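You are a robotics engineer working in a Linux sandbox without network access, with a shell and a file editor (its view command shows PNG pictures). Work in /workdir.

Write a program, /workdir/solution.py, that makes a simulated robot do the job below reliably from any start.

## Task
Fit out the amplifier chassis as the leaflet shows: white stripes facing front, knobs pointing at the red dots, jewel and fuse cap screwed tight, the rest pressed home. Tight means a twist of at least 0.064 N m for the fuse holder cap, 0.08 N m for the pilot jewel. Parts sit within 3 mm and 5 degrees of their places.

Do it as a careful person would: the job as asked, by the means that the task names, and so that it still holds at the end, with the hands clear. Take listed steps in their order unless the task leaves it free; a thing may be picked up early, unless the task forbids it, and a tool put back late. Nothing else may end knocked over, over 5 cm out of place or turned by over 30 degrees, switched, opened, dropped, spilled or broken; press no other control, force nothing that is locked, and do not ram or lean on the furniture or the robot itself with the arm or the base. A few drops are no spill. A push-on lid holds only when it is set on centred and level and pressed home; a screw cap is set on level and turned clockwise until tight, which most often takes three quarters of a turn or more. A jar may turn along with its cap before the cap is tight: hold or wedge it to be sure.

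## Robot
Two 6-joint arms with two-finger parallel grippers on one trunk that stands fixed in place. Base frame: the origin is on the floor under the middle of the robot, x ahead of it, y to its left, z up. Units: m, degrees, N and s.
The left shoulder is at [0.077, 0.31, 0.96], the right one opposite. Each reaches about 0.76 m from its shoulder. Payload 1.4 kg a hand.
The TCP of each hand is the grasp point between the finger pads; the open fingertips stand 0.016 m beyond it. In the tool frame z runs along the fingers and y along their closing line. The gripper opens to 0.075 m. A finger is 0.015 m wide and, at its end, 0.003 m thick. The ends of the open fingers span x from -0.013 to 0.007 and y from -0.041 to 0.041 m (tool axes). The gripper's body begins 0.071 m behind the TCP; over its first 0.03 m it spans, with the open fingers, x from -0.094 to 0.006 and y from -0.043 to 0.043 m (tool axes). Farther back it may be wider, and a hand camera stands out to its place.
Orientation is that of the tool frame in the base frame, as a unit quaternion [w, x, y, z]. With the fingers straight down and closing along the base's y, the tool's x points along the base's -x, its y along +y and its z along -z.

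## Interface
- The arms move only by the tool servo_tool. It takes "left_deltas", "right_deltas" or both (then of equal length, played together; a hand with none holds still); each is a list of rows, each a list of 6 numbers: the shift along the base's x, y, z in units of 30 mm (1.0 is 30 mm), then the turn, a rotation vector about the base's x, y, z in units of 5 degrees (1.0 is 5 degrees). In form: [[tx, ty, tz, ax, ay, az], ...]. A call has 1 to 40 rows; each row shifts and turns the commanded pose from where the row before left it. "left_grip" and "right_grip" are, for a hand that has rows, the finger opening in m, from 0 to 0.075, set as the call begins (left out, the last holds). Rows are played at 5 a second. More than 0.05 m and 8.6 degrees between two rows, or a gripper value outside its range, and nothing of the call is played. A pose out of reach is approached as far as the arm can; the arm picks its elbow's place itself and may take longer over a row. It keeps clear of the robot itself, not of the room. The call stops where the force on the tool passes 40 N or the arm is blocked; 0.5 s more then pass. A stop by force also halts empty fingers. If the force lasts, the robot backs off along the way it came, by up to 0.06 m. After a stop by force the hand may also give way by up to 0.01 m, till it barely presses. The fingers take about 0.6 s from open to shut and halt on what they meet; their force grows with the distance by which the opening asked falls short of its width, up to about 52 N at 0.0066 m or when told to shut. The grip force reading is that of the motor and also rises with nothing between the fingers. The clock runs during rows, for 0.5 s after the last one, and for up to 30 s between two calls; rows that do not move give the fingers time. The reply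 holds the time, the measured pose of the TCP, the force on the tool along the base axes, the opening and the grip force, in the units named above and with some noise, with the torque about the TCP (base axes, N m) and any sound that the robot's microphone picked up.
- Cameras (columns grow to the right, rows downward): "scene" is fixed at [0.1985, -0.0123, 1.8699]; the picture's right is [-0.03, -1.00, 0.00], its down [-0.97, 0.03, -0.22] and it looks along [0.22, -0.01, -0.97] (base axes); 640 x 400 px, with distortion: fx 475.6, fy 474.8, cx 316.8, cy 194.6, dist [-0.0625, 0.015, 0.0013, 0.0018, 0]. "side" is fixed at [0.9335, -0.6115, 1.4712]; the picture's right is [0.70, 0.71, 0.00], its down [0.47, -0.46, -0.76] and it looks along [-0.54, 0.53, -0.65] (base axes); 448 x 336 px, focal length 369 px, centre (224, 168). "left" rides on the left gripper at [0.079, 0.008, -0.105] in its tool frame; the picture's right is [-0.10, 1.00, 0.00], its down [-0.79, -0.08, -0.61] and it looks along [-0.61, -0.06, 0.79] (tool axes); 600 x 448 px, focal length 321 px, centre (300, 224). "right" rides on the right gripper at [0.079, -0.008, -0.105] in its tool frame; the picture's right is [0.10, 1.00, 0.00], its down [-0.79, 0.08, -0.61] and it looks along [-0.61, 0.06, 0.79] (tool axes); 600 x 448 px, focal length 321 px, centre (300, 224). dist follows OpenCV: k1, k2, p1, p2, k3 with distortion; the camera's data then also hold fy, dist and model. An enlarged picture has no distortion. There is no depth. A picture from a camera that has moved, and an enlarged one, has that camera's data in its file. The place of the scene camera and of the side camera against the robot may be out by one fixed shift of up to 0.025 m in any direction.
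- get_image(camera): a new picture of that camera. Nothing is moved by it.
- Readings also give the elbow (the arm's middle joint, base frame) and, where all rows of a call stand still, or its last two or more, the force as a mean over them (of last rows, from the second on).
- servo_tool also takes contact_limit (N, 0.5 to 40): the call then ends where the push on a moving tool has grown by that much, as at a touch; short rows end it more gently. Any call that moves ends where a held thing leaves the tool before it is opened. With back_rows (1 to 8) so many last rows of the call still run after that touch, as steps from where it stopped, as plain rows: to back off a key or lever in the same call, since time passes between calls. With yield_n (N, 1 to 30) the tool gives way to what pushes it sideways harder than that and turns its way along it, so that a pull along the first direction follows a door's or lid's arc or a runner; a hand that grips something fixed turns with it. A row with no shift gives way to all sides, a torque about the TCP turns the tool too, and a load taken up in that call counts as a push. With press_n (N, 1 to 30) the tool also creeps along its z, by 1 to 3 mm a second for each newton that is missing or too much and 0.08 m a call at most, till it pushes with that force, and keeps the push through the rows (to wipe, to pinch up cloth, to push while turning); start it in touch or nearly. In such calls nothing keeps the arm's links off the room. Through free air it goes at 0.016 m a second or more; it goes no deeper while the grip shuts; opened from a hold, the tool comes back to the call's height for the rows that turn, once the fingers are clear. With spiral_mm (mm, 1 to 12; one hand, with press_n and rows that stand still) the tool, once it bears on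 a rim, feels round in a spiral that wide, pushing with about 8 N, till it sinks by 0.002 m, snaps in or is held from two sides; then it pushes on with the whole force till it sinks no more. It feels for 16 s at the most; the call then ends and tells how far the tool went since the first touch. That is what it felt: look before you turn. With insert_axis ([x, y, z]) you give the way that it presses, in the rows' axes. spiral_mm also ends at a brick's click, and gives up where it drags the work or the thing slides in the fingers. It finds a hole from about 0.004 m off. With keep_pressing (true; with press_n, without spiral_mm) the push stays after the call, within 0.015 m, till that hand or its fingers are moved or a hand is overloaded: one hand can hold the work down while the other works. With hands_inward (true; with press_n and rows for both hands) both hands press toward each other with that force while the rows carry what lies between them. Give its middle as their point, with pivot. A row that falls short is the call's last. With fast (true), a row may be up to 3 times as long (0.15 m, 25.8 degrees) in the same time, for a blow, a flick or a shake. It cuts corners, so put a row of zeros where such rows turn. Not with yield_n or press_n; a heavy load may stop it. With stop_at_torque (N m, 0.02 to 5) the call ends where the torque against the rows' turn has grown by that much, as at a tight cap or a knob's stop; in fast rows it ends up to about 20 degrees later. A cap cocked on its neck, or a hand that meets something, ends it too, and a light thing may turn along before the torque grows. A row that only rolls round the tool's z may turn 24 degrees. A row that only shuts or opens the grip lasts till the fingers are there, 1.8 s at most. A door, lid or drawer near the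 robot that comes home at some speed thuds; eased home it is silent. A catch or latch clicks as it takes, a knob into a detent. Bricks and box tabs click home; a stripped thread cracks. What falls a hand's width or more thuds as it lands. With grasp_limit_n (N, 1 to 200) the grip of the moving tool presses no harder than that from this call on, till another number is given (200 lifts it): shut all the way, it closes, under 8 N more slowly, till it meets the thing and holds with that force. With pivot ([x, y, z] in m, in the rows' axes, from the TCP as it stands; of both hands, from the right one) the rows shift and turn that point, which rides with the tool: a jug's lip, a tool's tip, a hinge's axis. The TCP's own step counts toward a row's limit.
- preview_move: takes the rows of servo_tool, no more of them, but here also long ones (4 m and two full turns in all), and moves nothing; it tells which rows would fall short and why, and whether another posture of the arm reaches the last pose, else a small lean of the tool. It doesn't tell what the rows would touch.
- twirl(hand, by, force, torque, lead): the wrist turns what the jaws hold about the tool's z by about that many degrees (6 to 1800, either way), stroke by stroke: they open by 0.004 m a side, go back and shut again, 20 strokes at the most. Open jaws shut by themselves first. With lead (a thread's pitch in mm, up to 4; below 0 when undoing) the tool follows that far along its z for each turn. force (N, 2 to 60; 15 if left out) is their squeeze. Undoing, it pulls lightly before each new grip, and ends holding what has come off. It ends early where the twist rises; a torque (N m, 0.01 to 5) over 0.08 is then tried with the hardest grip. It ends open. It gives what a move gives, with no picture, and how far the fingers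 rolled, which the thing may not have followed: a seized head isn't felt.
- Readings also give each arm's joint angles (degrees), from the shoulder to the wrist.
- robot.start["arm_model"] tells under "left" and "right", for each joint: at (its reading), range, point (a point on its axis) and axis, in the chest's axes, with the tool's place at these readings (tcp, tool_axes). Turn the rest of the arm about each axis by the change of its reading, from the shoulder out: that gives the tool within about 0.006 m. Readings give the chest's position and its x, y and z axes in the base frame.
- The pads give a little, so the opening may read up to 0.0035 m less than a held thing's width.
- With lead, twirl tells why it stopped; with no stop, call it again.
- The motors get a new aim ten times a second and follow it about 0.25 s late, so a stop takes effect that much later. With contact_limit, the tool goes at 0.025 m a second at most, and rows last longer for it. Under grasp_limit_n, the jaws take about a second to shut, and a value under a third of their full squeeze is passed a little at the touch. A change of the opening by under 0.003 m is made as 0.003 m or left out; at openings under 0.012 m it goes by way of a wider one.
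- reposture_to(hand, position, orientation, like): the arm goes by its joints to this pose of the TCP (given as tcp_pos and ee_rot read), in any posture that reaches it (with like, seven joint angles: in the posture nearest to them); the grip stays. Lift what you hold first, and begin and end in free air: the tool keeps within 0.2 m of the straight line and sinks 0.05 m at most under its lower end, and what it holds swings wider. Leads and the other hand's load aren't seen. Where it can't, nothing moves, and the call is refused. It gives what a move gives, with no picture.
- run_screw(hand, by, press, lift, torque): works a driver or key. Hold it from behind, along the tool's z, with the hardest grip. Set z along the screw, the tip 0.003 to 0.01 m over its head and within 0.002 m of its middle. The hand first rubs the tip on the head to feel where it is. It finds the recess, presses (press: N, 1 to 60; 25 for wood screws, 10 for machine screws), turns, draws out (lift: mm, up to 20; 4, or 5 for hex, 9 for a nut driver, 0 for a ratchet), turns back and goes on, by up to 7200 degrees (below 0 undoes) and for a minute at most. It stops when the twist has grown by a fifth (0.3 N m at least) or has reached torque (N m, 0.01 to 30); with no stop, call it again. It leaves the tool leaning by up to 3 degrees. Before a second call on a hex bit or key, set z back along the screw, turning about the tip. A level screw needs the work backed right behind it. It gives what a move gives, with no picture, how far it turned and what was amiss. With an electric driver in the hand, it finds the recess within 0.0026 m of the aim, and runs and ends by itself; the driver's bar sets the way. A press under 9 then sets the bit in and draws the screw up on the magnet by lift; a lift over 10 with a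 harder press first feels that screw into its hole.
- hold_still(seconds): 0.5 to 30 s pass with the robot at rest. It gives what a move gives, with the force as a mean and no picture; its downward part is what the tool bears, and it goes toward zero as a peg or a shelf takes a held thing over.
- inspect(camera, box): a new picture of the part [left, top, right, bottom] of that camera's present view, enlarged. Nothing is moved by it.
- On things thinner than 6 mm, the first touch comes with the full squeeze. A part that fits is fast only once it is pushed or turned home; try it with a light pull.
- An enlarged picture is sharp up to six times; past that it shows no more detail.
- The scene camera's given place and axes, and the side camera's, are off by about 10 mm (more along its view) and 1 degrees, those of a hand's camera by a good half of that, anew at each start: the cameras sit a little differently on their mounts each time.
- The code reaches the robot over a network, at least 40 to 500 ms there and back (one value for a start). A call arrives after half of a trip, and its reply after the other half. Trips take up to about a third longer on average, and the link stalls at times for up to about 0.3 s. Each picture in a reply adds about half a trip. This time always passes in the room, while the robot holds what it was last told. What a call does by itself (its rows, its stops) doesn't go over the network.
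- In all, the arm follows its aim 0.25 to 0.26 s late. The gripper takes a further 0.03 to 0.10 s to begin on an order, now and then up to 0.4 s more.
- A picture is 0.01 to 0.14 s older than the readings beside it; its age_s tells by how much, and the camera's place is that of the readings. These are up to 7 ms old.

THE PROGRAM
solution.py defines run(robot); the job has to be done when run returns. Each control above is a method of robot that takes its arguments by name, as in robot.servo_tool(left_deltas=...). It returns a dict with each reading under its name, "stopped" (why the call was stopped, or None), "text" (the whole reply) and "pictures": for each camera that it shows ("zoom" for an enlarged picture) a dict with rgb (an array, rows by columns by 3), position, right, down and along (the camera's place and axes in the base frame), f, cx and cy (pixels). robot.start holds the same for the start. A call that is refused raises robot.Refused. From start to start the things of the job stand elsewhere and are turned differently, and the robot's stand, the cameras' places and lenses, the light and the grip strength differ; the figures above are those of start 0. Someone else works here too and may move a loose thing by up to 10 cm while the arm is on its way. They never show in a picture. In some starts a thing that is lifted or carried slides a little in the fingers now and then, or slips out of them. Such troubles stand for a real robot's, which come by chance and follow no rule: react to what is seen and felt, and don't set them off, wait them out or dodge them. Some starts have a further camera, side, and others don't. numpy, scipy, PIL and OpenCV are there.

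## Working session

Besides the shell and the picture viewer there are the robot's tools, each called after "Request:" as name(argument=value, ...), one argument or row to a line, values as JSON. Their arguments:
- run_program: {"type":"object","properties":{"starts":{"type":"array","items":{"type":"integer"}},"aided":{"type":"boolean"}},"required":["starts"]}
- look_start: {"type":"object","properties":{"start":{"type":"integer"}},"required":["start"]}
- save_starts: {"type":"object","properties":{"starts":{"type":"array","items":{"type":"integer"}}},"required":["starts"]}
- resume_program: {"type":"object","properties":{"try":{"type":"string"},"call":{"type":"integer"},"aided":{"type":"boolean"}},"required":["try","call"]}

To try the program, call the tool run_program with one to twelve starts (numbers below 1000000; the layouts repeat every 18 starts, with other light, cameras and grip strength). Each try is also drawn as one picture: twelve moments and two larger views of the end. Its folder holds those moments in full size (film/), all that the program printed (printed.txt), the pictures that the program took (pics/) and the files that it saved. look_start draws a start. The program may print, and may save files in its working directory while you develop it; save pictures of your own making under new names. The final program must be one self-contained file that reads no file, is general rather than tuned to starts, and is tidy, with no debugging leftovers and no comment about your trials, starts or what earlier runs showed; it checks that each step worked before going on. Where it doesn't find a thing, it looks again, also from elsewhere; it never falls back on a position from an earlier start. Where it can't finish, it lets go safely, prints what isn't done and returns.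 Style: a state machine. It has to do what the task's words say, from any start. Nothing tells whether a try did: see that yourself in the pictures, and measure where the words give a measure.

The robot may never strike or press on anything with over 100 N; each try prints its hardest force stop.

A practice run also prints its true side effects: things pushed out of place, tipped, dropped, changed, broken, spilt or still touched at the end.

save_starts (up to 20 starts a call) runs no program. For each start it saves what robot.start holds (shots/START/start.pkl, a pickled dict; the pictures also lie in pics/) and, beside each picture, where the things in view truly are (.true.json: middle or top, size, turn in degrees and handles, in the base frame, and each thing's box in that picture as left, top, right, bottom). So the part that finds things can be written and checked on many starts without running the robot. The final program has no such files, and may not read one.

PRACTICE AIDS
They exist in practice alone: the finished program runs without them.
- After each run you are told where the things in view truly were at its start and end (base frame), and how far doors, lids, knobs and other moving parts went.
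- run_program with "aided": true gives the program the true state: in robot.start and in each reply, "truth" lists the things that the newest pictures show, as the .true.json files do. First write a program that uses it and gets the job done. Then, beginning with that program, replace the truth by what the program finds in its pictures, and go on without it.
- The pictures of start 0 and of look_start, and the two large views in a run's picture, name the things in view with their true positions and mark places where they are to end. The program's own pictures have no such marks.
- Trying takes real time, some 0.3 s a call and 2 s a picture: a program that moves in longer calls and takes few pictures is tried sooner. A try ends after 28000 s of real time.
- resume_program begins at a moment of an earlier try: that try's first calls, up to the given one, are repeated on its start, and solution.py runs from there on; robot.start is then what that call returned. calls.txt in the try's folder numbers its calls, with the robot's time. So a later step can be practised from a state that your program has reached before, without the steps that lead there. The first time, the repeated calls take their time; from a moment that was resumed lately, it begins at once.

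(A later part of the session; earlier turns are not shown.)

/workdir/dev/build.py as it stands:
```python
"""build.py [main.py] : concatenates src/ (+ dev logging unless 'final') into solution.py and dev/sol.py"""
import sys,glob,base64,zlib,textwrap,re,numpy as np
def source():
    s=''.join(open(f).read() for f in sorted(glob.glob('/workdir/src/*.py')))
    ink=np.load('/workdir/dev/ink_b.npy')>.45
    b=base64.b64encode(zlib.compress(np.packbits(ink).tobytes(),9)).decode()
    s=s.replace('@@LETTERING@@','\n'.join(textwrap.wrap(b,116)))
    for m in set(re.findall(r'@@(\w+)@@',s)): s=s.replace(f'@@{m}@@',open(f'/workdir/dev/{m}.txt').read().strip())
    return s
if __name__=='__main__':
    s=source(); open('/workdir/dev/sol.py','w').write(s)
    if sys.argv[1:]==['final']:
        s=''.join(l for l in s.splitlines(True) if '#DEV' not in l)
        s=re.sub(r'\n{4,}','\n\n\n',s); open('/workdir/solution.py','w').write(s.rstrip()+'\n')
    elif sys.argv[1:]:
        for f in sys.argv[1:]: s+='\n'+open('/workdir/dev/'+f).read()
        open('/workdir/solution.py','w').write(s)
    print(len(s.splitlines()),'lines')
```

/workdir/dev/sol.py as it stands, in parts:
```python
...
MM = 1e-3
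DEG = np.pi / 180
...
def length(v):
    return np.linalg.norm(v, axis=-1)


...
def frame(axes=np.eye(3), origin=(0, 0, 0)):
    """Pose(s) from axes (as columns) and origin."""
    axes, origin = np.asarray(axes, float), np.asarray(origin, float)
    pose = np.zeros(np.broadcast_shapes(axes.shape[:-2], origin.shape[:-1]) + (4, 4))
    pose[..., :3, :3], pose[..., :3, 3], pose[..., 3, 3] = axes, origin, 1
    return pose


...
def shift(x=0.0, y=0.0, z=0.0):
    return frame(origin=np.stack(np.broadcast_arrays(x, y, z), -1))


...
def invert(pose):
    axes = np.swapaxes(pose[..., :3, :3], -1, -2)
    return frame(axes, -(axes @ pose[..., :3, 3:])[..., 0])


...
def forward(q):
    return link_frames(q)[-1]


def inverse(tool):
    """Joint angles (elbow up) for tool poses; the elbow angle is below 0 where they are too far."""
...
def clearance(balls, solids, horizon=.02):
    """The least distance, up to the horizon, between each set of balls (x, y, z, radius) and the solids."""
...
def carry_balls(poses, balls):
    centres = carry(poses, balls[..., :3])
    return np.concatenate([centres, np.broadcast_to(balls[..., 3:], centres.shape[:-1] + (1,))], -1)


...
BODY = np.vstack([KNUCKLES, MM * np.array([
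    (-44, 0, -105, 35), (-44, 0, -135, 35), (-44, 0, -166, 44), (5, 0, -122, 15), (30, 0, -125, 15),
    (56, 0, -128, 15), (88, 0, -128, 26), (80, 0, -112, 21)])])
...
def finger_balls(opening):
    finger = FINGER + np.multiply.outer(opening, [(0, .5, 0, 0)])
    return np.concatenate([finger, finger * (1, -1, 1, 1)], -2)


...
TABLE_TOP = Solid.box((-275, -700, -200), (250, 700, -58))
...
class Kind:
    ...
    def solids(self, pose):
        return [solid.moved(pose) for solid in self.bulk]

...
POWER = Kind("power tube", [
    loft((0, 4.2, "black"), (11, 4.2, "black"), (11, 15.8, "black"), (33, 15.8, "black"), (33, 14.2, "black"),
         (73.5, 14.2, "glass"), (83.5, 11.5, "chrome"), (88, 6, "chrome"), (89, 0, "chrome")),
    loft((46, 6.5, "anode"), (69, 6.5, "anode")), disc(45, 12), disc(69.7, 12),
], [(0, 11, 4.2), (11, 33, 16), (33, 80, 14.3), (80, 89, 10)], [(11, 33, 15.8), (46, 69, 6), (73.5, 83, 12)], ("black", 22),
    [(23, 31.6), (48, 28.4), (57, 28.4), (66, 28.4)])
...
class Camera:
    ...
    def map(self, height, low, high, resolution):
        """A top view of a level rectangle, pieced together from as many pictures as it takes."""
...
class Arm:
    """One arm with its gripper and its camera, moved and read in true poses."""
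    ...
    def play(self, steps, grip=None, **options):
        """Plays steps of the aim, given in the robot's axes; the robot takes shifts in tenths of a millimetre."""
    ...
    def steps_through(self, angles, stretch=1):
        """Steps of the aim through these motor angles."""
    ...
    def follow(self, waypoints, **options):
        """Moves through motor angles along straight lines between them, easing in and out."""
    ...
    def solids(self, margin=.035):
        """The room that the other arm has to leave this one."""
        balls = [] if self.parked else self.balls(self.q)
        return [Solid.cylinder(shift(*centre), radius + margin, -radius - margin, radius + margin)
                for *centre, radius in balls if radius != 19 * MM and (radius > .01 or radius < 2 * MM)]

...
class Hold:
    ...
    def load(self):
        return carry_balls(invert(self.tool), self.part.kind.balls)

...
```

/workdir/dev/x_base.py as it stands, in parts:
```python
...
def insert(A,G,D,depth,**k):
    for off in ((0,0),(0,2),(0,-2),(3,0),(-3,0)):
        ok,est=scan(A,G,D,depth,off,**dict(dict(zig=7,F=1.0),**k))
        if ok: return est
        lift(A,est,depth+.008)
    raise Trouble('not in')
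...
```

Request:
resume_program(
  try="042_start171",
  call=261,
)

```text
start 171: the program crashed; ended at 444 s after 0 calls; force stops 0; side effects: ta power0 on the floor; picture: runs/044_start171/film.png
truly, at the start (base frame, m): mains fuse middle [0.463, -0.245, 0.761], turned -90.0 degrees; rectifier tube middle [0.531, 0.471, 0.758], turned 164.0 degrees; power tube middle [0.656, 0.306, 0.756], turned 114.0 degrees; power tube middle [0.503, 0.26, 0.791], turned -90.0 degrees; preamp tube middle [0.543, 0.408, 0.75], turned 88.0 degrees; preamp tube middle [0.377, 0.435, 0.75], turned 26.0 degrees; preamp tube middle [0.586, 0.43, 0.75], turned 94.0 degrees; tube shield middle [0.673, -0.212, 0.754], turned -174.0 degrees; tube shield middle [0.67, -0.302, 0.754], turned -115.0 degrees; tube shield middle [0.368, -0.431, 0.754], turned -56.0 degrees; can capacitor middle [0.503, 0.35, 0.786], turned -90.0 degrees; pilot bulb middle [0.463, -0.325, 0.76], turned -90.0 degrees; fuse holder cap middle [0.42, -0.248, 0.766], turned 5.0 degrees; pilot jewel middle [0.427, -0.333, 0.767], turned -45.0 degrees; pointer knob middle [0.525, -0.245, 0.765], turned -90.0 degrees; pointer knob middle [0.525, -0.305, 0.765], turned -90.0 degrees
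truly, at the end (base frame, m): rectifier tube middle [0.645, 0.05, 0.854], turned -90.0 degrees; power tube middle [0.255, 0.065, 0.563], turned -143.0 degrees; power tube middle [0.645, -0.012, 0.844], turned -90.0 degrees; preamp tube middle [0.543, 0.408, 0.75], turned 88.0 degrees; preamp tube middle [0.377, 0.435, 0.75], turned 26.0 degrees; preamp tube middle [0.586, 0.43, 0.75], turned 94.0 degrees; tube shield middle [0.673, -0.212, 0.754], turned -174.0 degrees; tube shield middle [0.67, -0.302, 0.754], turned -115.0 degrees; tube shield middle [0.368, -0.431, 0.754], turned -56.0 degrees; can capacitor middle [0.503, 0.35, 0.786], turned -90.0 degrees; pilot bulb middle [0.463, -0.325, 0.76], turned -90.0 degrees; fuse holder cap middle [0.42, -0.248, 0.766], turned 5.0 degrees; pilot jewel middle [0.427, -0.333, 0.767], turned -45.0 degrees; pointer knob middle [0.525, -0.245, 0.765], turned -90.0 degrees; pointer knob middle [0.525, -0.305, 0.765], turned -90.0 degrees; pointer knob middle [0.525, -0.365, 0.765], turned -90.0 degrees
Traceback (most recent call last):
  File "solution.py", line 2591, in run
    arm = Arm(robot, "right")
  File "solution.py", line 1225, in __init__
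    self.camera = HandCamera(robot, self)
                  ~~~~~~~~~~^^^^^^^^^^^^^
  File "solution.py", line 1208, in __init__
    super().__init__(robot, arm.side)
    ~~~~~~~~~~~~~~~~^^^^^^^^^^^^^^^^^
  File "solution.py", line 1118, in __init__
    picture = robot.start["pictures"][name]
              ~~~~~~~~~~~~~~~~~~~~~~~^^^^^^
KeyError: 'right'
```

```bash
cd /workdir && cat > solution.py <<'EOF'
def run(robot):
    s = robot.start
    print(s["right_tcp_pos"], s["right_ee_rot"], s["right_grip_width"], s["right_joint angles"], s["right_ft_force"]); print(s["text"][:600])
EOF
python3 - <<'EOF'
import pickle,sys
sys.path.insert(0,'/workdir/dev')
import numpy as np
np.set_printoptions(precision=4,suppress=True)
f=open('/workdir/runs/042_start171/records.pkl','rb')
while True:
    try: r=pickle.load(f)
    except EOFError: break
    if r['n']==262 and r['name']=='seen': print(r['pics'][0]['pose'], r['guess'])
EOF
grep -n "cal right" runs/042_start171/trace.txt | tail -3
```

```text
[[-0.4707 -0.8785 -0.0813 -0.2297]
 [-0.8805  0.4736 -0.0202  0.0289]
 [ 0.0562  0.0621 -0.9965  0.1357]
 [ 0.      0.      0.      1.    ]] [[-0.0258 -0.5483 -0.8359 -0.1715]
 [-0.1868 -0.8188  0.5428 -0.0255]
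 [-0.9821  0.1702 -0.0813 -0.0372]
 [ 0.      0.      0.      1.    ]]
17:  cal right 7 [ 47.  11.  94.  28. -24.  95.] [-1.5 -1.7  0.3  0.2  0.1 -0. ]
18:  cal right 8 [ 59.  28.  76.  36. -45.  16.] [-0.8  0.4  1.5  0.1  0.1 -0.1]
19:  cal right 9 [ 57.  45.  43.  69. -39.  73.] [-0.5 -0.3  0.   0.   0.  -0.2]
```

Request:
resume_program(
  try="042_start171",
  call=261,
)

```text
start 171: the program ran to its end; ended at 444 s after 0 calls; force stops 0; side effects: ta power0 on the floor; picture: runs/045_start171/film.png
truly, at the start (base frame, m): mains fuse middle [0.463, -0.245, 0.761], turned -90.0 degrees; rectifier tube middle [0.531, 0.471, 0.758], turned 164.0 degrees; power tube middle [0.656, 0.306, 0.756], turned 114.0 degrees; power tube middle [0.503, 0.26, 0.791], turned -90.0 degrees; preamp tube middle [0.543, 0.408, 0.75], turned 88.0 degrees; preamp tube middle [0.377, 0.435, 0.75], turned 26.0 degrees; preamp tube middle [0.586, 0.43, 0.75], turned 94.0 degrees; tube shield middle [0.673, -0.212, 0.754], turned -174.0 degrees; tube shield middle [0.67, -0.302, 0.754], turned -115.0 degrees; tube shield middle [0.368, -0.431, 0.754], turned -56.0 degrees; can capacitor middle [0.503, 0.35, 0.786], turned -90.0 degrees; pilot bulb middle [0.463, -0.325, 0.76], turned -90.0 degrees; fuse holder cap middle [0.42, -0.248, 0.766], turned 5.0 degrees; pilot jewel middle [0.427, -0.333, 0.767], turned -45.0 degrees; pointer knob middle [0.525, -0.245, 0.765], turned -90.0 degrees; pointer knob middle [0.525, -0.305, 0.765], turned -90.0 degrees
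truly, at the end (base frame, m): rectifier tube middle [0.645, 0.05, 0.854], turned -90.0 degrees; power tube middle [0.255, 0.065, 0.563], turned -143.0 degrees; power tube middle [0.645, -0.012, 0.844], turned -90.0 degrees; preamp tube middle [0.543, 0.408, 0.75], turned 88.0 degrees; preamp tube middle [0.377, 0.435, 0.75], turned 26.0 degrees; preamp tube middle [0.586, 0.43, 0.75], turned 94.0 degrees; tube shield middle [0.673, -0.212, 0.754], turned -174.0 degrees; tube shield middle [0.67, -0.302, 0.754], turned -115.0 degrees; tube shield middle [0.368, -0.431, 0.754], turned -56.0 degrees; can capacitor middle [0.503, 0.35, 0.786], turned -90.0 degrees; pilot bulb middle [0.463, -0.325, 0.76], turned -90.0 degrees; fuse holder cap middle [0.42, -0.248, 0.766], turned 5.0 degrees; pilot jewel middle [0.427, -0.333, 0.767], turned -45.0 degrees; pointer knob middle [0.525, -0.245, 0.765], turned -90.0 degrees; pointer knob middle [0.525, -0.305, 0.765], turned -90.0 degrees; pointer knob middle [0.525, -0.365, 0.765], turned -90.0 degrees
[0.3468, 0.0199, 0.8068] [0.091, 0.925, -0.242, 0.28] 0.0406 [65.6, 49.8, 0.0, 87.0, 48.8, 123.9, -83.4] [-0.8, -1.6, 0.9]
t: 443.8
left_tcp_pos: [0.118, 0.6376, 1.0889]
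left_ee_rot: [0.237, -0.611, 0.729, 0.2]
left_ft_force: [0.7, 0.6, -0.1]
left_wrist_torque: [0.01, 0.04, 0.02]
left_grip_width: 0.0378
left_gripper_force: 0.2
left_joint angles: [-80.3, -4.4, 0.0, 88.3, 60.1, 89.9, -0.3]
left_elbow: [0.0598, 0.3, 1.223]
right_tcp_pos: [0.3468, 0.0199, 0.8068]
right_ee_rot: [0.091, 0.925, -0.242, 0.28]
right_ft_force: [-0.8, -1.6, 0.9]
right_wrist_torque: [0.0, -0.01, 0.0]
right_grip_width: 0.0406
right_gripper_force: 0.1
right_joint angles: [65.6, 49.8, 0.0, 87.0, 48.8, 123.9, -83.4]
right_elbow: [0.1519, -0.0981,
```

```bash
cd /workdir/dev && cat > t2.py <<'EOF'
from sol import *
np.set_printoptions(precision=1,suppress=True,linewidth=200)
from scipy.spatial.transform import Rotation as Rot
R=frame(Rot.from_quat([0.925,-0.242,0.28,0.091]).as_matrix(),[0.3468,0.0199,0.8068])
origin=shift(.06,-.3,.96); goal=inverse(invert(origin)@R); print(goal/DEG)
rest=np.array([-80,-5,75,60,0,0])*DEG
tube=frame([[-0.0258,-0.5483,-0.8359],[-0.1868,-0.8188,0.5428],[-0.9821,0.1702,-0.0813]],[-0.1715,-0.0255,-0.0385])
base=shift(-.585,0,-.798)@origin
for vias in ([],[rest,goal+np.array([0,-4,0,2.4,0,0])*DEG]):
    A=np.array([rest,*vias,goal]); q=np.concatenate([np.linspace(a,b,40) for a,b in zip(A,A[1:])])[-40:][24:]
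    T=base@forward(q); balls=carry_balls(T,np.vstack([finger_balls(.041),BODY]))
    print('tube',clearance(balls,POWER.solids(tube),.2)/MM); print('table',clearance(balls,[TABLE_TOP],.2)/MM)
    print('xyz',(T[::3,:3,3]/MM).round().tolist())
    fine=np.concatenate([np.linspace(a,b,12,endpoint=False) for a,b in zip(A,A[1:])]+[A[-1:]]); tools=forward(fine)
    print('rows',sum(max(length(s[:3])/.044,length(s[3:])/(7.8*DEG)) for s in map(gap,tools,tools[1:]))+2)
EOF
python3 t2.py
```

```text
[ 65.6  49.8  73.2  48.8 -33.8 -83.4]
tube [200.  200.  200.  180.7 156.8 134.1 113.6  96.3  83.7  75.6  70.   59.2  43.6  34.9  32.8  29.1]
table [154.6 147.5 140.5 133.5 126.6 119.7 112.8 106.   99.2  92.4  85.6  78.9  72.2  65.5  58.8  50.6]
xyz [[-110.0, -322.0, 120.0], [-107.0, -249.0, 98.0], [-119.0, -175.0, 76.0], [-145.0, -103.0, 54.0], [-186.0, -37.0, 32.0], [-238.0, 20.0, 9.0]]
rows 31.224500422251253
tube [38.3 37.7 37.1 36.4 35.8 35.2 34.5 33.9 33.3 32.7 32.1 31.5 30.9 30.3 29.7 29.1]
table [61.7 61.  60.2 59.5 58.7 58.  57.3 56.5 55.8 55.1 54.3 53.6 52.8 52.1 51.4 50.6]
xyz [[-238.0, 21.0, 20.0], [-238.0, 21.0, 17.0], [-238.0, 20.0, 15.0], [-238.0, 20.0, 13.0], [-238.0, 20.0, 11.0], [-238.0, 20.0, 9.0]]
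rows 31.756714582767327
```

```bash
cd /workdir && cat > dev/pr0.py <<'EOF'
def run(robot):
    robot.start["pictures"]["right"] = robot.get_image(camera="right")["pictures"]["right"]
    arm = Arm(robot, "right")
    goal = np.array([65.6, 49.8, 73.2, 48.8, -33.8, -83.4]) * DEG
    q0 = arm.q
    arm.follow([q0 + .65 * (goal - q0)], grip=.041)
    for f in np.arange(.69, 1.01, .0385):
        r = robot.get_image(camera="scene")
        print(round(f, 2), arm.reading[:3, 3].round(3), [(t["centre"], t["yaw"]) for t in r.get("truth", []) if t["name"] == "power tube" and t["centre"][2] < .8])
        arm.play(arm.steps_through([q0 + f * (goal - q0)]))
    for i in range(2):
        r = robot.get_image(camera="side") if i == 9 else robot.get_image(camera="right")
        print(arm.reading[:3, 3].round(3), [(t["centre"], t["yaw"]) for t in r.get("truth", []) if t["name"] == "power tube" and t["centre"][2] < .8])
EOF
python3 dev/build.py pr0.py
```

```text
2602 lines
```

Request:
resume_program(
  try="042_start171",
  call=260,
  aided=true,
)

```text
start 171: the program ran to its end; ended at 457 s after 22 calls; force stops 0; side effects: ta power0 on the floor; picture: runs/046_start171/film.png
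truly, at the start (base frame, m): mains fuse middle [0.463, -0.245, 0.761], turned -90.0 degrees; rectifier tube middle [0.531, 0.471, 0.758], turned 164.0 degrees; power tube middle [0.656, 0.306, 0.756], turned 114.0 degrees; power tube middle [0.503, 0.26, 0.791], turned -90.0 degrees; preamp tube middle [0.543, 0.408, 0.75], turned 88.0 degrees; preamp tube middle [0.377, 0.435, 0.75], turned 26.0 degrees; preamp tube middle [0.586, 0.43, 0.75], turned 94.0 degrees; tube shield middle [0.673, -0.212, 0.754], turned -174.0 degrees; tube shield middle [0.67, -0.302, 0.754], turned -115.0 degrees; tube shield middle [0.368, -0.431, 0.754], turned -56.0 degrees; can capacitor middle [0.503, 0.35, 0.786], turned -90.0 degrees; pilot bulb middle [0.463, -0.325, 0.76], turned -90.0 degrees; fuse holder cap middle [0.42, -0.248, 0.766], turned 5.0 degrees; pilot jewel middle [0.427, -0.333, 0.767], turned -45.0 degrees; pointer knob middle [0.525, -0.245, 0.765], turned -90.0 degrees; pointer knob middle [0.525, -0.305, 0.765], turned -90.0 degrees
truly, at the end (base frame, m): rectifier tube middle [0.645, 0.05, 0.854], turned -90.0 degrees; power tube middle [0.302, 0.435, 0.016], turned 96.0 degrees; power tube middle [0.645, -0.012, 0.844], turned -90.0 degrees; preamp tube middle [0.543, 0.408, 0.75], turned 88.0 degrees; preamp tube middle [0.377, 0.435, 0.75], turned 26.0 degrees; preamp tube middle [0.586, 0.43, 0.75], turned 94.0 degrees; tube shield middle [0.673, -0.212, 0.754], turned -174.0 degrees; tube shield middle [0.67, -0.302, 0.754], turned -115.0 degrees; tube shield middle [0.368, -0.431, 0.754], turned -56.0 degrees; can capacitor middle [0.503, 0.35, 0.786], turned -90.0 degrees; pilot bulb middle [0.463, -0.325, 0.76], turned -90.0 degrees; fuse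 holder cap middle [0.42, -0.248, 0.766], turned 5.0 degrees; pilot jewel middle [0.427, -0.333, 0.767], turned -45.0 degrees; pointer knob middle [0.525, -0.245, 0.765], turned -90.0 degrees; pointer knob middle [0.525, -0.305, 0.765], turned -90.0 degrees; pointer knob middle [0.525, -0.365, 0.765], turned -90.0 degrees
0.69 [ 0.48  -0.289  0.911] [([0.376, -0.001, 0.756], 81.0)]
0.73 [ 0.478 -0.249  0.898] [([0.376, -0.001, 0.756], 81.0)]
0.77 [ 0.473 -0.213  0.886] [([0.376, -0.001, 0.756], 81.0)]
0.81 [ 0.467 -0.176  0.876] [([0.376, -0.001, 0.756], 81.0)]
0.84 [ 0.456 -0.139  0.864] [([0.376, -0.001, 0.756], 81.0)]
0.88 [ 0.44  -0.105  0.853] [([0.376, -0.001, 0.756], 81.0)]
0.92 [ 0.422 -0.07   0.843] [([0.376, -0.001, 0.756], 81.0)]
0.96 [ 0.401 -0.038  0.832] [([0.303, 0.068, 0.753], 102.0)]
1.0 [ 0.376 -0.007  0.822] [([0.279, 0.233, 0.016], 69.0)]
[0.348 0.02  0.808] [([0.305, 0.403, 0.016], 103.0)]
[0.348 0.02  0.808] [([0.303, 0.425, 0.016], 96.0)]
```

```bash
cd /workdir/runs && for s in 161 163; do grep -B14 -A5 "heard: pop" 042_start$s/trace.txt | grep -v approach | cut -c1-170; echo; done; cd /workdir && cat > solution.py <<'EOF'
def run(robot):
    s = robot.start
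    print(s["right_tcp_pos"], s["right_ee_rot"], s["right_grip_width"], s["right_joint angles"], s["right_ft_force"])
EOF
```

```text
    sink 1.5 N [-0.6  2.2  8.9]
    eased [0.2 2.4 9.4]
    sink 4 N [-0.4  2.1  8.3]
    sink 4 N [-0.2  1.6  8.2]
    eased [0.8 1.3 9.1]
    sink 8 N [-1.6  3.3  0.5]
    eased [0.6 2.9 3. ]
  held tube shield [-2.6 20.5 34.1] ax [-0.03  0.01  1.  ] e0.32 c0.42 s0.97 moved [1.1 0.2 0.3] 2d ERR [-0.6  1.5  1.1] tilt 2/2 yaw 36.0
== fasten tube shield #567 t=810
  shove 16 lean [ 0.  -0.1] give [-0.5  6.5  3.8  7.7 11.   0.2] room 6
    pressed z 3.1
  shove 21 lean [ 0.1 -0.2] give [-1.9  8.5  5.   9.8 12.   0.3] room 6
   >>> # 569 ['heard: snap']
    pressed z 2.2
   >>> # 571 ['heard: pop']
== tick_off tube shield #571 t=816
== survey tube shield #571 t=816
  drift 63 [[-0.1, -0.1], [0.0, -0.0]]
== choose tube shield #581 t=830
plan tube shield [ -13. -276.  -28.] right slant 49 tool [-8.  0. 47.] roll -0.00 start 0.57 total 2.92 direct

    sink 1.5 N [ 1.1 -0.6  6. ]
    sink 1.5 N [ 1.8 -0.6  2.3]
    eased [ 1.9 -0.5  3.1]
  held tube shield [  -2.  -107.2   33.4] ax [-0.   -0.03  1.  ] e0.33 c0.37 s0.97 moved [0.5 0.5 0.3] 1d ERR [ 0.  -0.2  0.4] tilt 2/3 yaw -103.0
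== fasten tube shield #701 t=1333
  shove 16 lean [-0.05  0.15] give [  1.1   6.    3.5   5.1 -11.4   0. ] room 10
    pressed z 3.5
  shove 21 lean [-0.05  0.2 ] give [  1.8   7.9   4.5   6.6 -14.    0. ] room 10
    pressed z 3.7
  shove 26 lean [-0.05  0.25] give [  2.7   9.8   5.6   8.  -16.2   0. ] room 10
    pressed z 2.2
  shove 31 lean [-0.1  0.3] give [  4.   11.8   7.   11.4 -17.6  -0.1] room 10
   >>> # 705 ['heard: snap']
    pressed z 0.8
   >>> # 707 ['heard: pop']
== tick_off tube shield #707 t=1345
== survey pilot bulb #707 t=1345
  drift 63 [[-0.0, -0.0], [0.1, -0.2]]
  gone can capacitor e0.29 c0.90 s1.00
  gone pilot jewel e0.37 c0.74 s1.00
```

Request:
resume_program(
  try="042_start168",
  call=763,
  aided=true,
)

```text
start 168: the program ran to its end; ended at 1008 s after 0 calls; force stops 0; side effects: none; picture: runs/047_start168/film.png
truly, at the start (base frame, m): mains fuse middle [0.463, -0.145, 0.761], turned -90.0 degrees; rectifier tube middle [0.585, 0.529, 0.758], turned 179.0 degrees; power tube middle [0.682, 0.386, 0.755], turned 87.0 degrees; power tube middle [0.489, 0.357, 0.791], turned -91.0 degrees; preamp tube middle [0.398, 0.511, 0.75], turned -4.0 degrees; preamp tube middle [0.482, 0.516, 0.75], turned 147.0 degrees; preamp tube middle [0.32, 0.346, 0.75], turned 162.0 degrees; tube shield middle [0.636, -0.146, 0.766], turned -1.0 degrees; tube shield middle [0.585, -0.219, 0.77], turned -141.0 degrees; tube shield middle [0.499, -0.32, 0.754], turned 178.0 degrees; can capacitor middle [0.491, 0.447, 0.786], turned -91.0 degrees; pilot bulb middle [0.463, -0.225, 0.76], turned -90.0 degrees; fuse holder cap middle [0.403, -0.165, 0.766], turned -90.0 degrees; pilot jewel middle [0.403, -0.25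, 0.772], turned -90.0 degrees; pointer knob middle [0.529, -0.158, 0.765], turned -31.0 degrees; pointer knob middle [0.525, -0.205, 0.765], turned -90.0 degrees
truly, at the end (base frame, m): rectifier tube middle [0.645, 0.15, 0.854], turned -89.0 degrees; power tube middle [0.645, 0.026, 0.844], turned -90.0 degrees; power tube middle [0.645, 0.088, 0.844], turned -89.0 degrees; preamp tube middle [0.583, -0.006, 0.829], turned -164.0 degrees; preamp tube middle [0.583, 0.12, 0.829], turned -131.0 degrees; preamp tube middle [0.583, 0.057, 0.829], turned -174.0 degrees; tube shield middle [0.696, -0.139, 0.755], turned -111.0 degrees; tube shield middle [0.583, 0.12, 0.83], turned 104.0 degrees; tube shield middle [0.583, 0.057, 0.83], turned 172.0 degrees; can capacitor middle [0.491, 0.447, 0.786], turned -91.0 degrees; pilot bulb middle [0.463, -0.225, 0.76], turned -90.0 degrees; fuse holder cap middle [0.403, -0.165, 0.766], turned -90.0 degrees; pilot jewel middle [0.403, -0.25, 0.772], turned -90.0 degrees; pointer knob middle [0.529, -0.158, 0.765], turned -31.0 degrees; pointer knob middle [0.525, -0.205, 0.765], turned -90.0 degrees; pointer knob middle [0.525, -0.265, 0.765], turned -90.0 degrees
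[0.6005, -0.1731, 0.8216] [0.108, 0.178, 0.936, 0.283] 0.0314 [3.0, 63.3, 0.0, 51.5, 43.3, 61.7, 30.1] [4.8, -0.3, -0.1]
```

```bash
cd /workdir && python3 dev/build.py final && cmp solution.py dev/final_041.py && echo same && wc -l src/* && cat src/50_robot.py
```

```text
2534 lines
same
   120 src/00_head.py
   136 src/10_kin.py
   209 src/20_view.py
   108 src/30_room.py
   168 src/40_parts.py
   328 src/45_sight.py
   323 src/50_robot.py
   249 src/55_bench.py
   185 src/58_hold.py
   231 src/60_plan.py
   494 src/70_job.py
  2551 total
# ---------------------------------------------------------------------------------------------
# The robot: cameras and arms in the frame of the chassis
# ---------------------------------------------------------------------------------------------

ROUGH_BASE = shift(-.585, 0, -.797)


class Camera:
    """Takes enlarged pictures of places."""

    def __init__(self, robot, name):
        picture = robot.start["pictures"][name]
        self.robot, self.name = robot, name
        self.whole, self.distortion = View.of(picture), picture.get("dist", (0, 0))[:2]
        self.whites = []

    @property
    def white(self):
        """The colour of the top plate in this camera's pictures."""
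        return np.median(self.whites, 0)

    def balance(self, view):
        pixels = view.project(np.stack(np.meshgrid(np.linspace(-.09, .02, 12), np.linspace(-.16, .16, 30), 0), -1))
        u, v = pixels[view.shows(pixels)].astype(int).T
        if len(u) > 100 and len(self.whites) < 9:
            self.whites.append(np.percentile(view.rgb[v, u], 55, axis=0))

    def place(self, read=None):
        """The camera's true pose, given the one that came with its latest picture."""
        raise NotImplementedError

    def outline(self):
        """The camera's whole view from where it is now, without a new picture."""
        return self.whole.at(self.place())

    def raw_pixels(self, points):
        view = self.outline()
        flat = np.clip((view.project(points) - view.centre) / view.focal, -1.5, 1.5)
        square = (flat ** 2).sum(-1, keepdims=True)
        return view.centre + view.focal * flat * (1 + self.distortion[0] * square + self.distortion[1] * square ** 2)

    def take(self, middle, zoom):
        half = self.whole.size / zoom / 2
        middle = np.clip(middle, half, self.whole.size - half)
        box = [round(float(edge), 2) for edge in (*(middle - half), *(middle + half))]
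        view = View.of(self.robot.inspect(camera=self.name, box=box)["pictures"]["zoom"])
        return view.at(self.place(view.pose))

    def shoot(self, points, most=6.0):
        """One picture of these points, as large as it can be."""
        pixels = np.clip(self.raw_pixels(points), 0, self.whole.size)
        low, high = pixels.min(0), pixels.max(0)
        return self.take((low + high) / 2, np.clip((self.whole.size / (high - low + 6)).min(), 1.05, most))

    def map(self, height, low, high, resolution):
        """A top view of a level rectangle, pieced together from as many pictures as it takes."""
        view = self.outline()
        grid = np.stack(np.meshgrid(*np.linspace(low, high, 40).T, height), -1).reshape(-1, 3)
        zoom = np.clip(resolution * np.median(view.depth(grid)) / view.focal, 1.05, 6)
        pixels = self.raw_pixels(grid)
        pixels, step = pixels[view.shows(pixels)], .9 * view.size / zoom
        tiles = []
        if len(pixels):
            count = np.ceil((np.ptp(pixels, axis=0) + 1) / step)
            corner = (pixels.min(0) + pixels.max(0) - count * step) / 2
            tiles = [self.take(corner + (cell + .5) * step, zoom) for cell in np.unique((pixels - corner) // step, axis=0)]
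        return stitch(top_view(tiles[0].eye if tiles else view.eye, height, low, high, resolution), tiles)


class FixedCamera(Camera):
    """A camera in the room."""

    def __init__(self, robot, name):
        super().__init__(robot, name)
        self.pose = ROUGH_BASE @ self.whole.pose

    def place(self, read=None):
        return self.pose

    def register(self, lettering):
        """Finds the camera's true pose by the lettering; tells whether that worked."""
        ahead = carry(self.pose @ invert(self.whole.pose), (.58, 0, 0))[:2]
        view = self.map(0, ahead - (.2, .42), ahead + (.2, .42), 1200)
        found = lettering.locate(view, .26, np.arange(-15, 16, 3) * DEG, [1], (.03, .03))
        if found:
            self.pose = found[0] @ invert(view.pose) @ self.pose
            view = self.map(0, (-.1, -.17), (.05, .17), 2400)
            found = lettering.refine(view, (.05, .05), False)
        if found:
            self.pose = found[0] @ invert(view.pose) @ self.pose
            self.balance(view.at(found[0]))
        return bool(found)

    def robot_base(self):
        """The robot's level base frame, as far as this camera's given place tells it."""
        level = turn(2, heading(self.pose @ invert(self.whole.pose)))
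        return shift(*self.pose[:3, 3] - carry(level, self.whole.eye)) @ level


class HandCamera(Camera):
    def __init__(self, robot, arm):
        super().__init__(robot, arm.side)
        self.arm = arm

    def place(self, read=None):
        if read is not None:
            self.arm.track(read @ invert(self.arm.model.nominal_mount))
        return self.arm.tool @ self.arm.model.mount


class Arm:
    """One arm with its gripper and its camera, moved and read in true poses."""
    ROW = np.array([.03] * 3 + [5 * DEG] * 3)

    def __init__(self, robot, side):
        self.robot, self.side = robot, side
        self.origin = shift(.06, .3 * SIDES[side], .96)
        self.rest = np.array([80 * SIDES[side], -5, 75, 60, 0, 0]) * DEG
        self.camera = HandCamera(robot, self)
        self.q, self.lag, self.snaps = None, np.zeros(6), 0
        self.read(robot.start)
        self.aim, self.opening = self.reading, self.width
        self.model = ArmModel(ROUGH_BASE @ self.origin, invert(self.aim) @ self.camera.whole.pose)

    def read(self, reply):
        w, *axis = reply[self.side + "_ee_rot"]
        angle = 2 * np.arctan2(np.linalg.norm(axis), w)
        self.reply, self.width = reply, reply[self.side + "_grip_width"]
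        self.snaps += any("heard" in line and "snap" in line for line in reply["text"].splitlines())
        self.track(frame(rotation(unit(np.array(axis)) * angle), reply[self.side + "_tcp_pos"]))

    def track(self, reading):
        q = inverse(invert(self.origin) @ reading)
        if self.q is not None:
            self.lag = np.clip(self.lag + q - self.q, -ArmModel.BACKLASH, ArmModel.BACKLASH)
        self.q, self.reading = q, reading

    @property
    def tool(self):
        return self.model.tool(self.q, self.lag)

    @property
    def aimed(self):
        return inverse(invert(self.origin) @ self.aim)

    @property
    def parked(self):
        return np.abs(self.q - self.rest).max() < 5 * DEG

    @property
    def beam(self):
        return BEAM.moved(self.model.base @ invert(self.origin))

    def play(self, steps, grip=None, **options):
        """Plays steps of the aim, given in the robot's axes; the robot takes shifts in tenths of a millimetre."""
        steps = np.array(steps)
        steps[:, :3] = np.diff(steps[:, :3].cumsum(0).round(4), axis=0, prepend=0)
        if grip is not None:
            self.opening = options[self.side + "_grip"] = float(np.clip(grip, 0, .075))
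        for first in range(0, len(steps), 40):
            rows = steps[first:first + 40]
            self.read(self.robot.servo_tool(**{self.side + "_deltas": (rows / self.ROW).tolist()}, **options))
            for row in rows:
                self.aim = advance(self.aim, row)
            short = [line for line in self.reply["text"].splitlines() if "out of reach" in line]
            reason = self.reply["stopped"] or "".join(short)  # a row that falls short ends the call too
            if not reason and self.reply[self.side + "_joint angles"][3] * DEG < FOREARM_CRANK:
                reason = "the elbow has gone past the stretch"
            if reason:
                self.regain()
                raise Stopped(reason)

    def regain(self):
        """Sets the aim to where the arm is, elbow up; a stop, or many rows, leave it at an unknown place nearby."""
        self.aim, reply = self.reading, self.reply
        posture = list(reply[self.side + "_joint angles"])
        posture[3] = max(posture[3], 45)
        try:
            self.read(self.robot.reposture_to(hand=self.side, position=reply[self.side + "_tcp_pos"],
                                              orientation=reply[self.side + "_ee_rot"], like=posture))
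        except self.robot.Refused as refusal:  #DEV
            trace("refused", refusal)  #DEV
        except self.robot.Refused:
            pass

    def steps_through(self, angles, stretch=1):
        """Steps of the aim through these motor angles."""
        aims = [self.aim, *(self.origin @ forward(np.asarray(angles)))]
        steps = []
        for before, after in zip(aims, aims[1:]):
            step = gap(before, after)
            count = int(max(length(step[:3]) / .048, length(step[3:]) / (8.4 * DEG)) / stretch) + 1
            steps += [step / count] * count
        return steps

    def follow(self, waypoints, **options):
        """Moves through motor angles along straight lines between them, easing in and out."""
        angles = np.array([self.q, *waypoints])
        fine = np.concatenate([np.linspace(a, b, 12, endpoint=False) for a, b in zip(angles, angles[1:])] + [angles[-1:]])
        tools = forward(fine)
        lengths = [max(length(step[:3]) / .044, length(step[3:]) / (7.8 * DEG), 1e-6) for step in map(gap, tools, tools[1:])]
        along = np.r_[0, np.cumsum(lengths)]
        speeds = np.ones(int(along[-1]) + 2)
        speeds[[0, -1]] = .5
        stations = np.cumsum(speeds) / speeds.sum() * along[-1]
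        self.play(self.steps_through(np.stack([np.interp(stations, along, joint) for joint in fine.T], -1)), **options)

    def glide(self, tool, speed=.06, slack=0.0):
        """Moves along a straight line to a true pose."""
        start = self.tool
        whole = gap(start, tool)
        count = int(max(length(whole[:3]), .25 * length(whole[3:])) / (.2 * speed)) + 1
        tools = advance(start, np.linspace(0, whole, count + 1)[1:])
        self.play(self.steps_through(self.model.motor_angles(tools) + slack))

    def approach(self, tool, way, distances):
        """Closes in on a true pose along `way`; tells by how much the joints trail their aim in doing so."""
        slack = np.zeros(6)
        for index, distance in enumerate(distances):
            station = shift(*-way * distance) @ tool
            aim = self.model.motor_angles(station) + slack
            self.play(self.steps_through([(self.aimed + aim) / 2, aim]))
            trace(f"    approach {distance / MM:.0f} off", (gap(station, self.tool) / np.repeat([MM, DEG], 3)).round(1))  #DEV
            if index and length(gap(self.tool, station)[:3]) > 8 * MM:
                raise Trouble("something is in the hand's way")
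            slack += (self.aimed - self.q + self.lag - slack) * (.7 if index else 1)
        return slack

    def settle(self, tool, tolerance=MM, tries=2):
        """Shifts the aim till the tool rests at a true pose; tells how far it is still off; its height counts less."""
        def miss():
            return length(gap(self.tool, tool)[:3] * (1, 1, .5))

        for _ in range(tries):
            if miss() > tolerance:
                change = self.model.motor_angles(tool) - self.model.motor_angles(self.tool)
                self.play(self.steps_through([self.aimed + .8 * change]))
        return miss()

    def give(self, q, force, point):
        """How far the aim has to lie beyond the motor angles q for the hand to press with forces at a point."""
        axes, lever = self.model.base[:3, :3], point - self.model.tool(q)[:3, 3]
        return np.concatenate([force @ axes, np.cross(lever, force) @ axes], -1) @ jacobian(q) / STIFFNESS

    def shove(self, q, force, point):
        """Presses down briefly, leaning the push only as far as the soft joints need to bear it."""
        lean = np.stack(np.meshgrid(*[np.linspace(-.5, .5, 21)] * 2), -1).reshape(-1, 2)
        give = self.give(q, force * np.c_[lean, -np.ones(len(lean))], point)
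        strain = np.maximum((np.abs(give) / MOST_GIVE).max(1), 1) - np.minimum(joint_room(q + give), 0) / (10 * DEG)
        best = np.argmin(strain + 4 * (lean ** 2).sum(1))
        trace(f"  shove {force} lean {lean[best]} give {(give[best] / DEG).round(1)} room {joint_room(q + give[best]) / DEG:.0f}")  #DEV
        self.play(self.steps_through(q + np.outer((.2, .4, .4, 1, 1, .4, .03), give[best]), 3), fast=True)

    def grip(self, opening, force=200):
        self.play([np.zeros(6)] * (1 if opening else 2), opening, grasp_limit_n=force)

    def balls(self, q, load=None, opening=None):
        """Balls that fill the fingers, the rest of the hand, what it holds and the arm at these motor angles."""
        fingers = finger_balls(self.width if opening is None else opening)
        hand = np.vstack([fingers, BODY] if load is None else [fingers, BODY, load])
        return np.concatenate([carry_balls(self.model.tool(q), hand), arm_balls(self.model.base, q)], -2)

    def solids(self, margin=.035):
        """The room that the other arm has to leave this one."""
        balls = [] if self.parked else self.balls(self.q)
        return [Solid.cylinder(shift(*centre), radius + margin, -radius - margin, radius + margin)
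                for *centre, radius in balls if radius != 19 * MM and (radius > .01 or radius < 2 * MM)]

    def route(self, goal, solids, load=None, opening=None, preferred=()):
        """Waypoints to motor angles that keep off the solids, the more so the farther from both ends; or None."""
        ends, solids = self.balls(np.array([self.q, goal]), load, opening), [*solids, self.beam]
        tight = clearance(ends, solids)

        def clear(margin, *vias):
            q = [np.linspace(a, b, 2 + int(np.abs(b - a).max() / (1.5 * DEG))) for a, b in zip(vias, vias[1:])]
            balls = self.balls(np.concatenate(q), load, opening)
            away = length(balls[:, None, 0, :3] - ends[:, 0, :3])
            return (clearance(balls, solids, .03) >= np.minimum((tight + .15 * away).min(1) - 1.5 * MM, margin)).all()

        def travel(vias):
            return np.abs(np.diff([self.q, *vias, goal], axis=0) * (1, 1, 1, .7, .7, .4)).sum()

        if joint_room(goal) < -2 * DEG:
            return None
        for vias in preferred:
            if joint_room(vias).min() > DEG and clear(.028, self.q, *vias, goal):
                return [*vias, goal]
        rises = np.outer((0, 4, 8, 13, 19, 26, 35), (0, -1, 0, .6, 0, 0))
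        swerves = np.vstack([rises, np.random.default_rng(0).normal((0, -15, 10, 5, 0, 0), (8, 10, 15, 15, 12, 8), (40, 6))])
        for detours, margin in [(rises[:1], .018), (rises, .018), (swerves, .018), (swerves, .011)]:
            firsts, lasts = ([via for via in np.clip(end + detours * DEG, JOINT_LOW + DEG, JOINT_HIGH - DEG)
                              if clear(margin, end, via)] for end in (self.q, goal))
            pairs = sorted(((first, last) for first in firsts for last in lasts), key=travel)
            for first, last in pairs[:50] + pairs[50::8]:
                if clear(margin, first, last):
                    return [first, last, goal]
        return None

    def move(self, goal, solids, load=None, opening=None, preferred=()):
        route = self.route(goal, solids, load, opening, preferred)
        if not route:
            raise Trouble("no clear way for the arm")
        self.follow(route, grip=opening)

    def outlooks(self, target, distances, solids, aside=(12 * DEG, 24 * DEG), count=8000):
        """Motor angles at which the camera has the target beside the fingers, and where the camera is then."""
        low, high = (-np.pi, 0, -np.pi, aside[0], distances[0]), (np.pi, 70 * DEG, np.pi, aside[1], distances[1])
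        yaw, pitch, roll, tilt, distance = np.random.default_rng(0).uniform(low, high, (count, 5)).T
        axes = turn(2, yaw) @ turn(1, np.pi - pitch) @ turn(2, roll)
        cameras = axes @ self.model.mount @ turn(0, tilt)
        eyes = target - cameras[:, :3, 2] * distance[:, None]
        q = self.model.motor_angles(shift(*(eyes - cameras[:, :3, 3]).T) @ axes)
        able = (joint_room(q) > 8 * DEG) & (np.abs(q[:, 4]) < 62 * DEG) & (np.abs(q[:, 5]) < 95 * DEG)
        able[able] = clearance(self.balls(q[able]), [*solids, self.beam], .04) > .03
        return q[able], eyes[able]

    def sight(self, view, found):
        """Corrects the arm's model by a pose of its camera that the lettering has given."""
        if found:
            self.model.learn(self.q, self.lag, *found[:2])
            self.camera.balance(view.at(found[0]))
```

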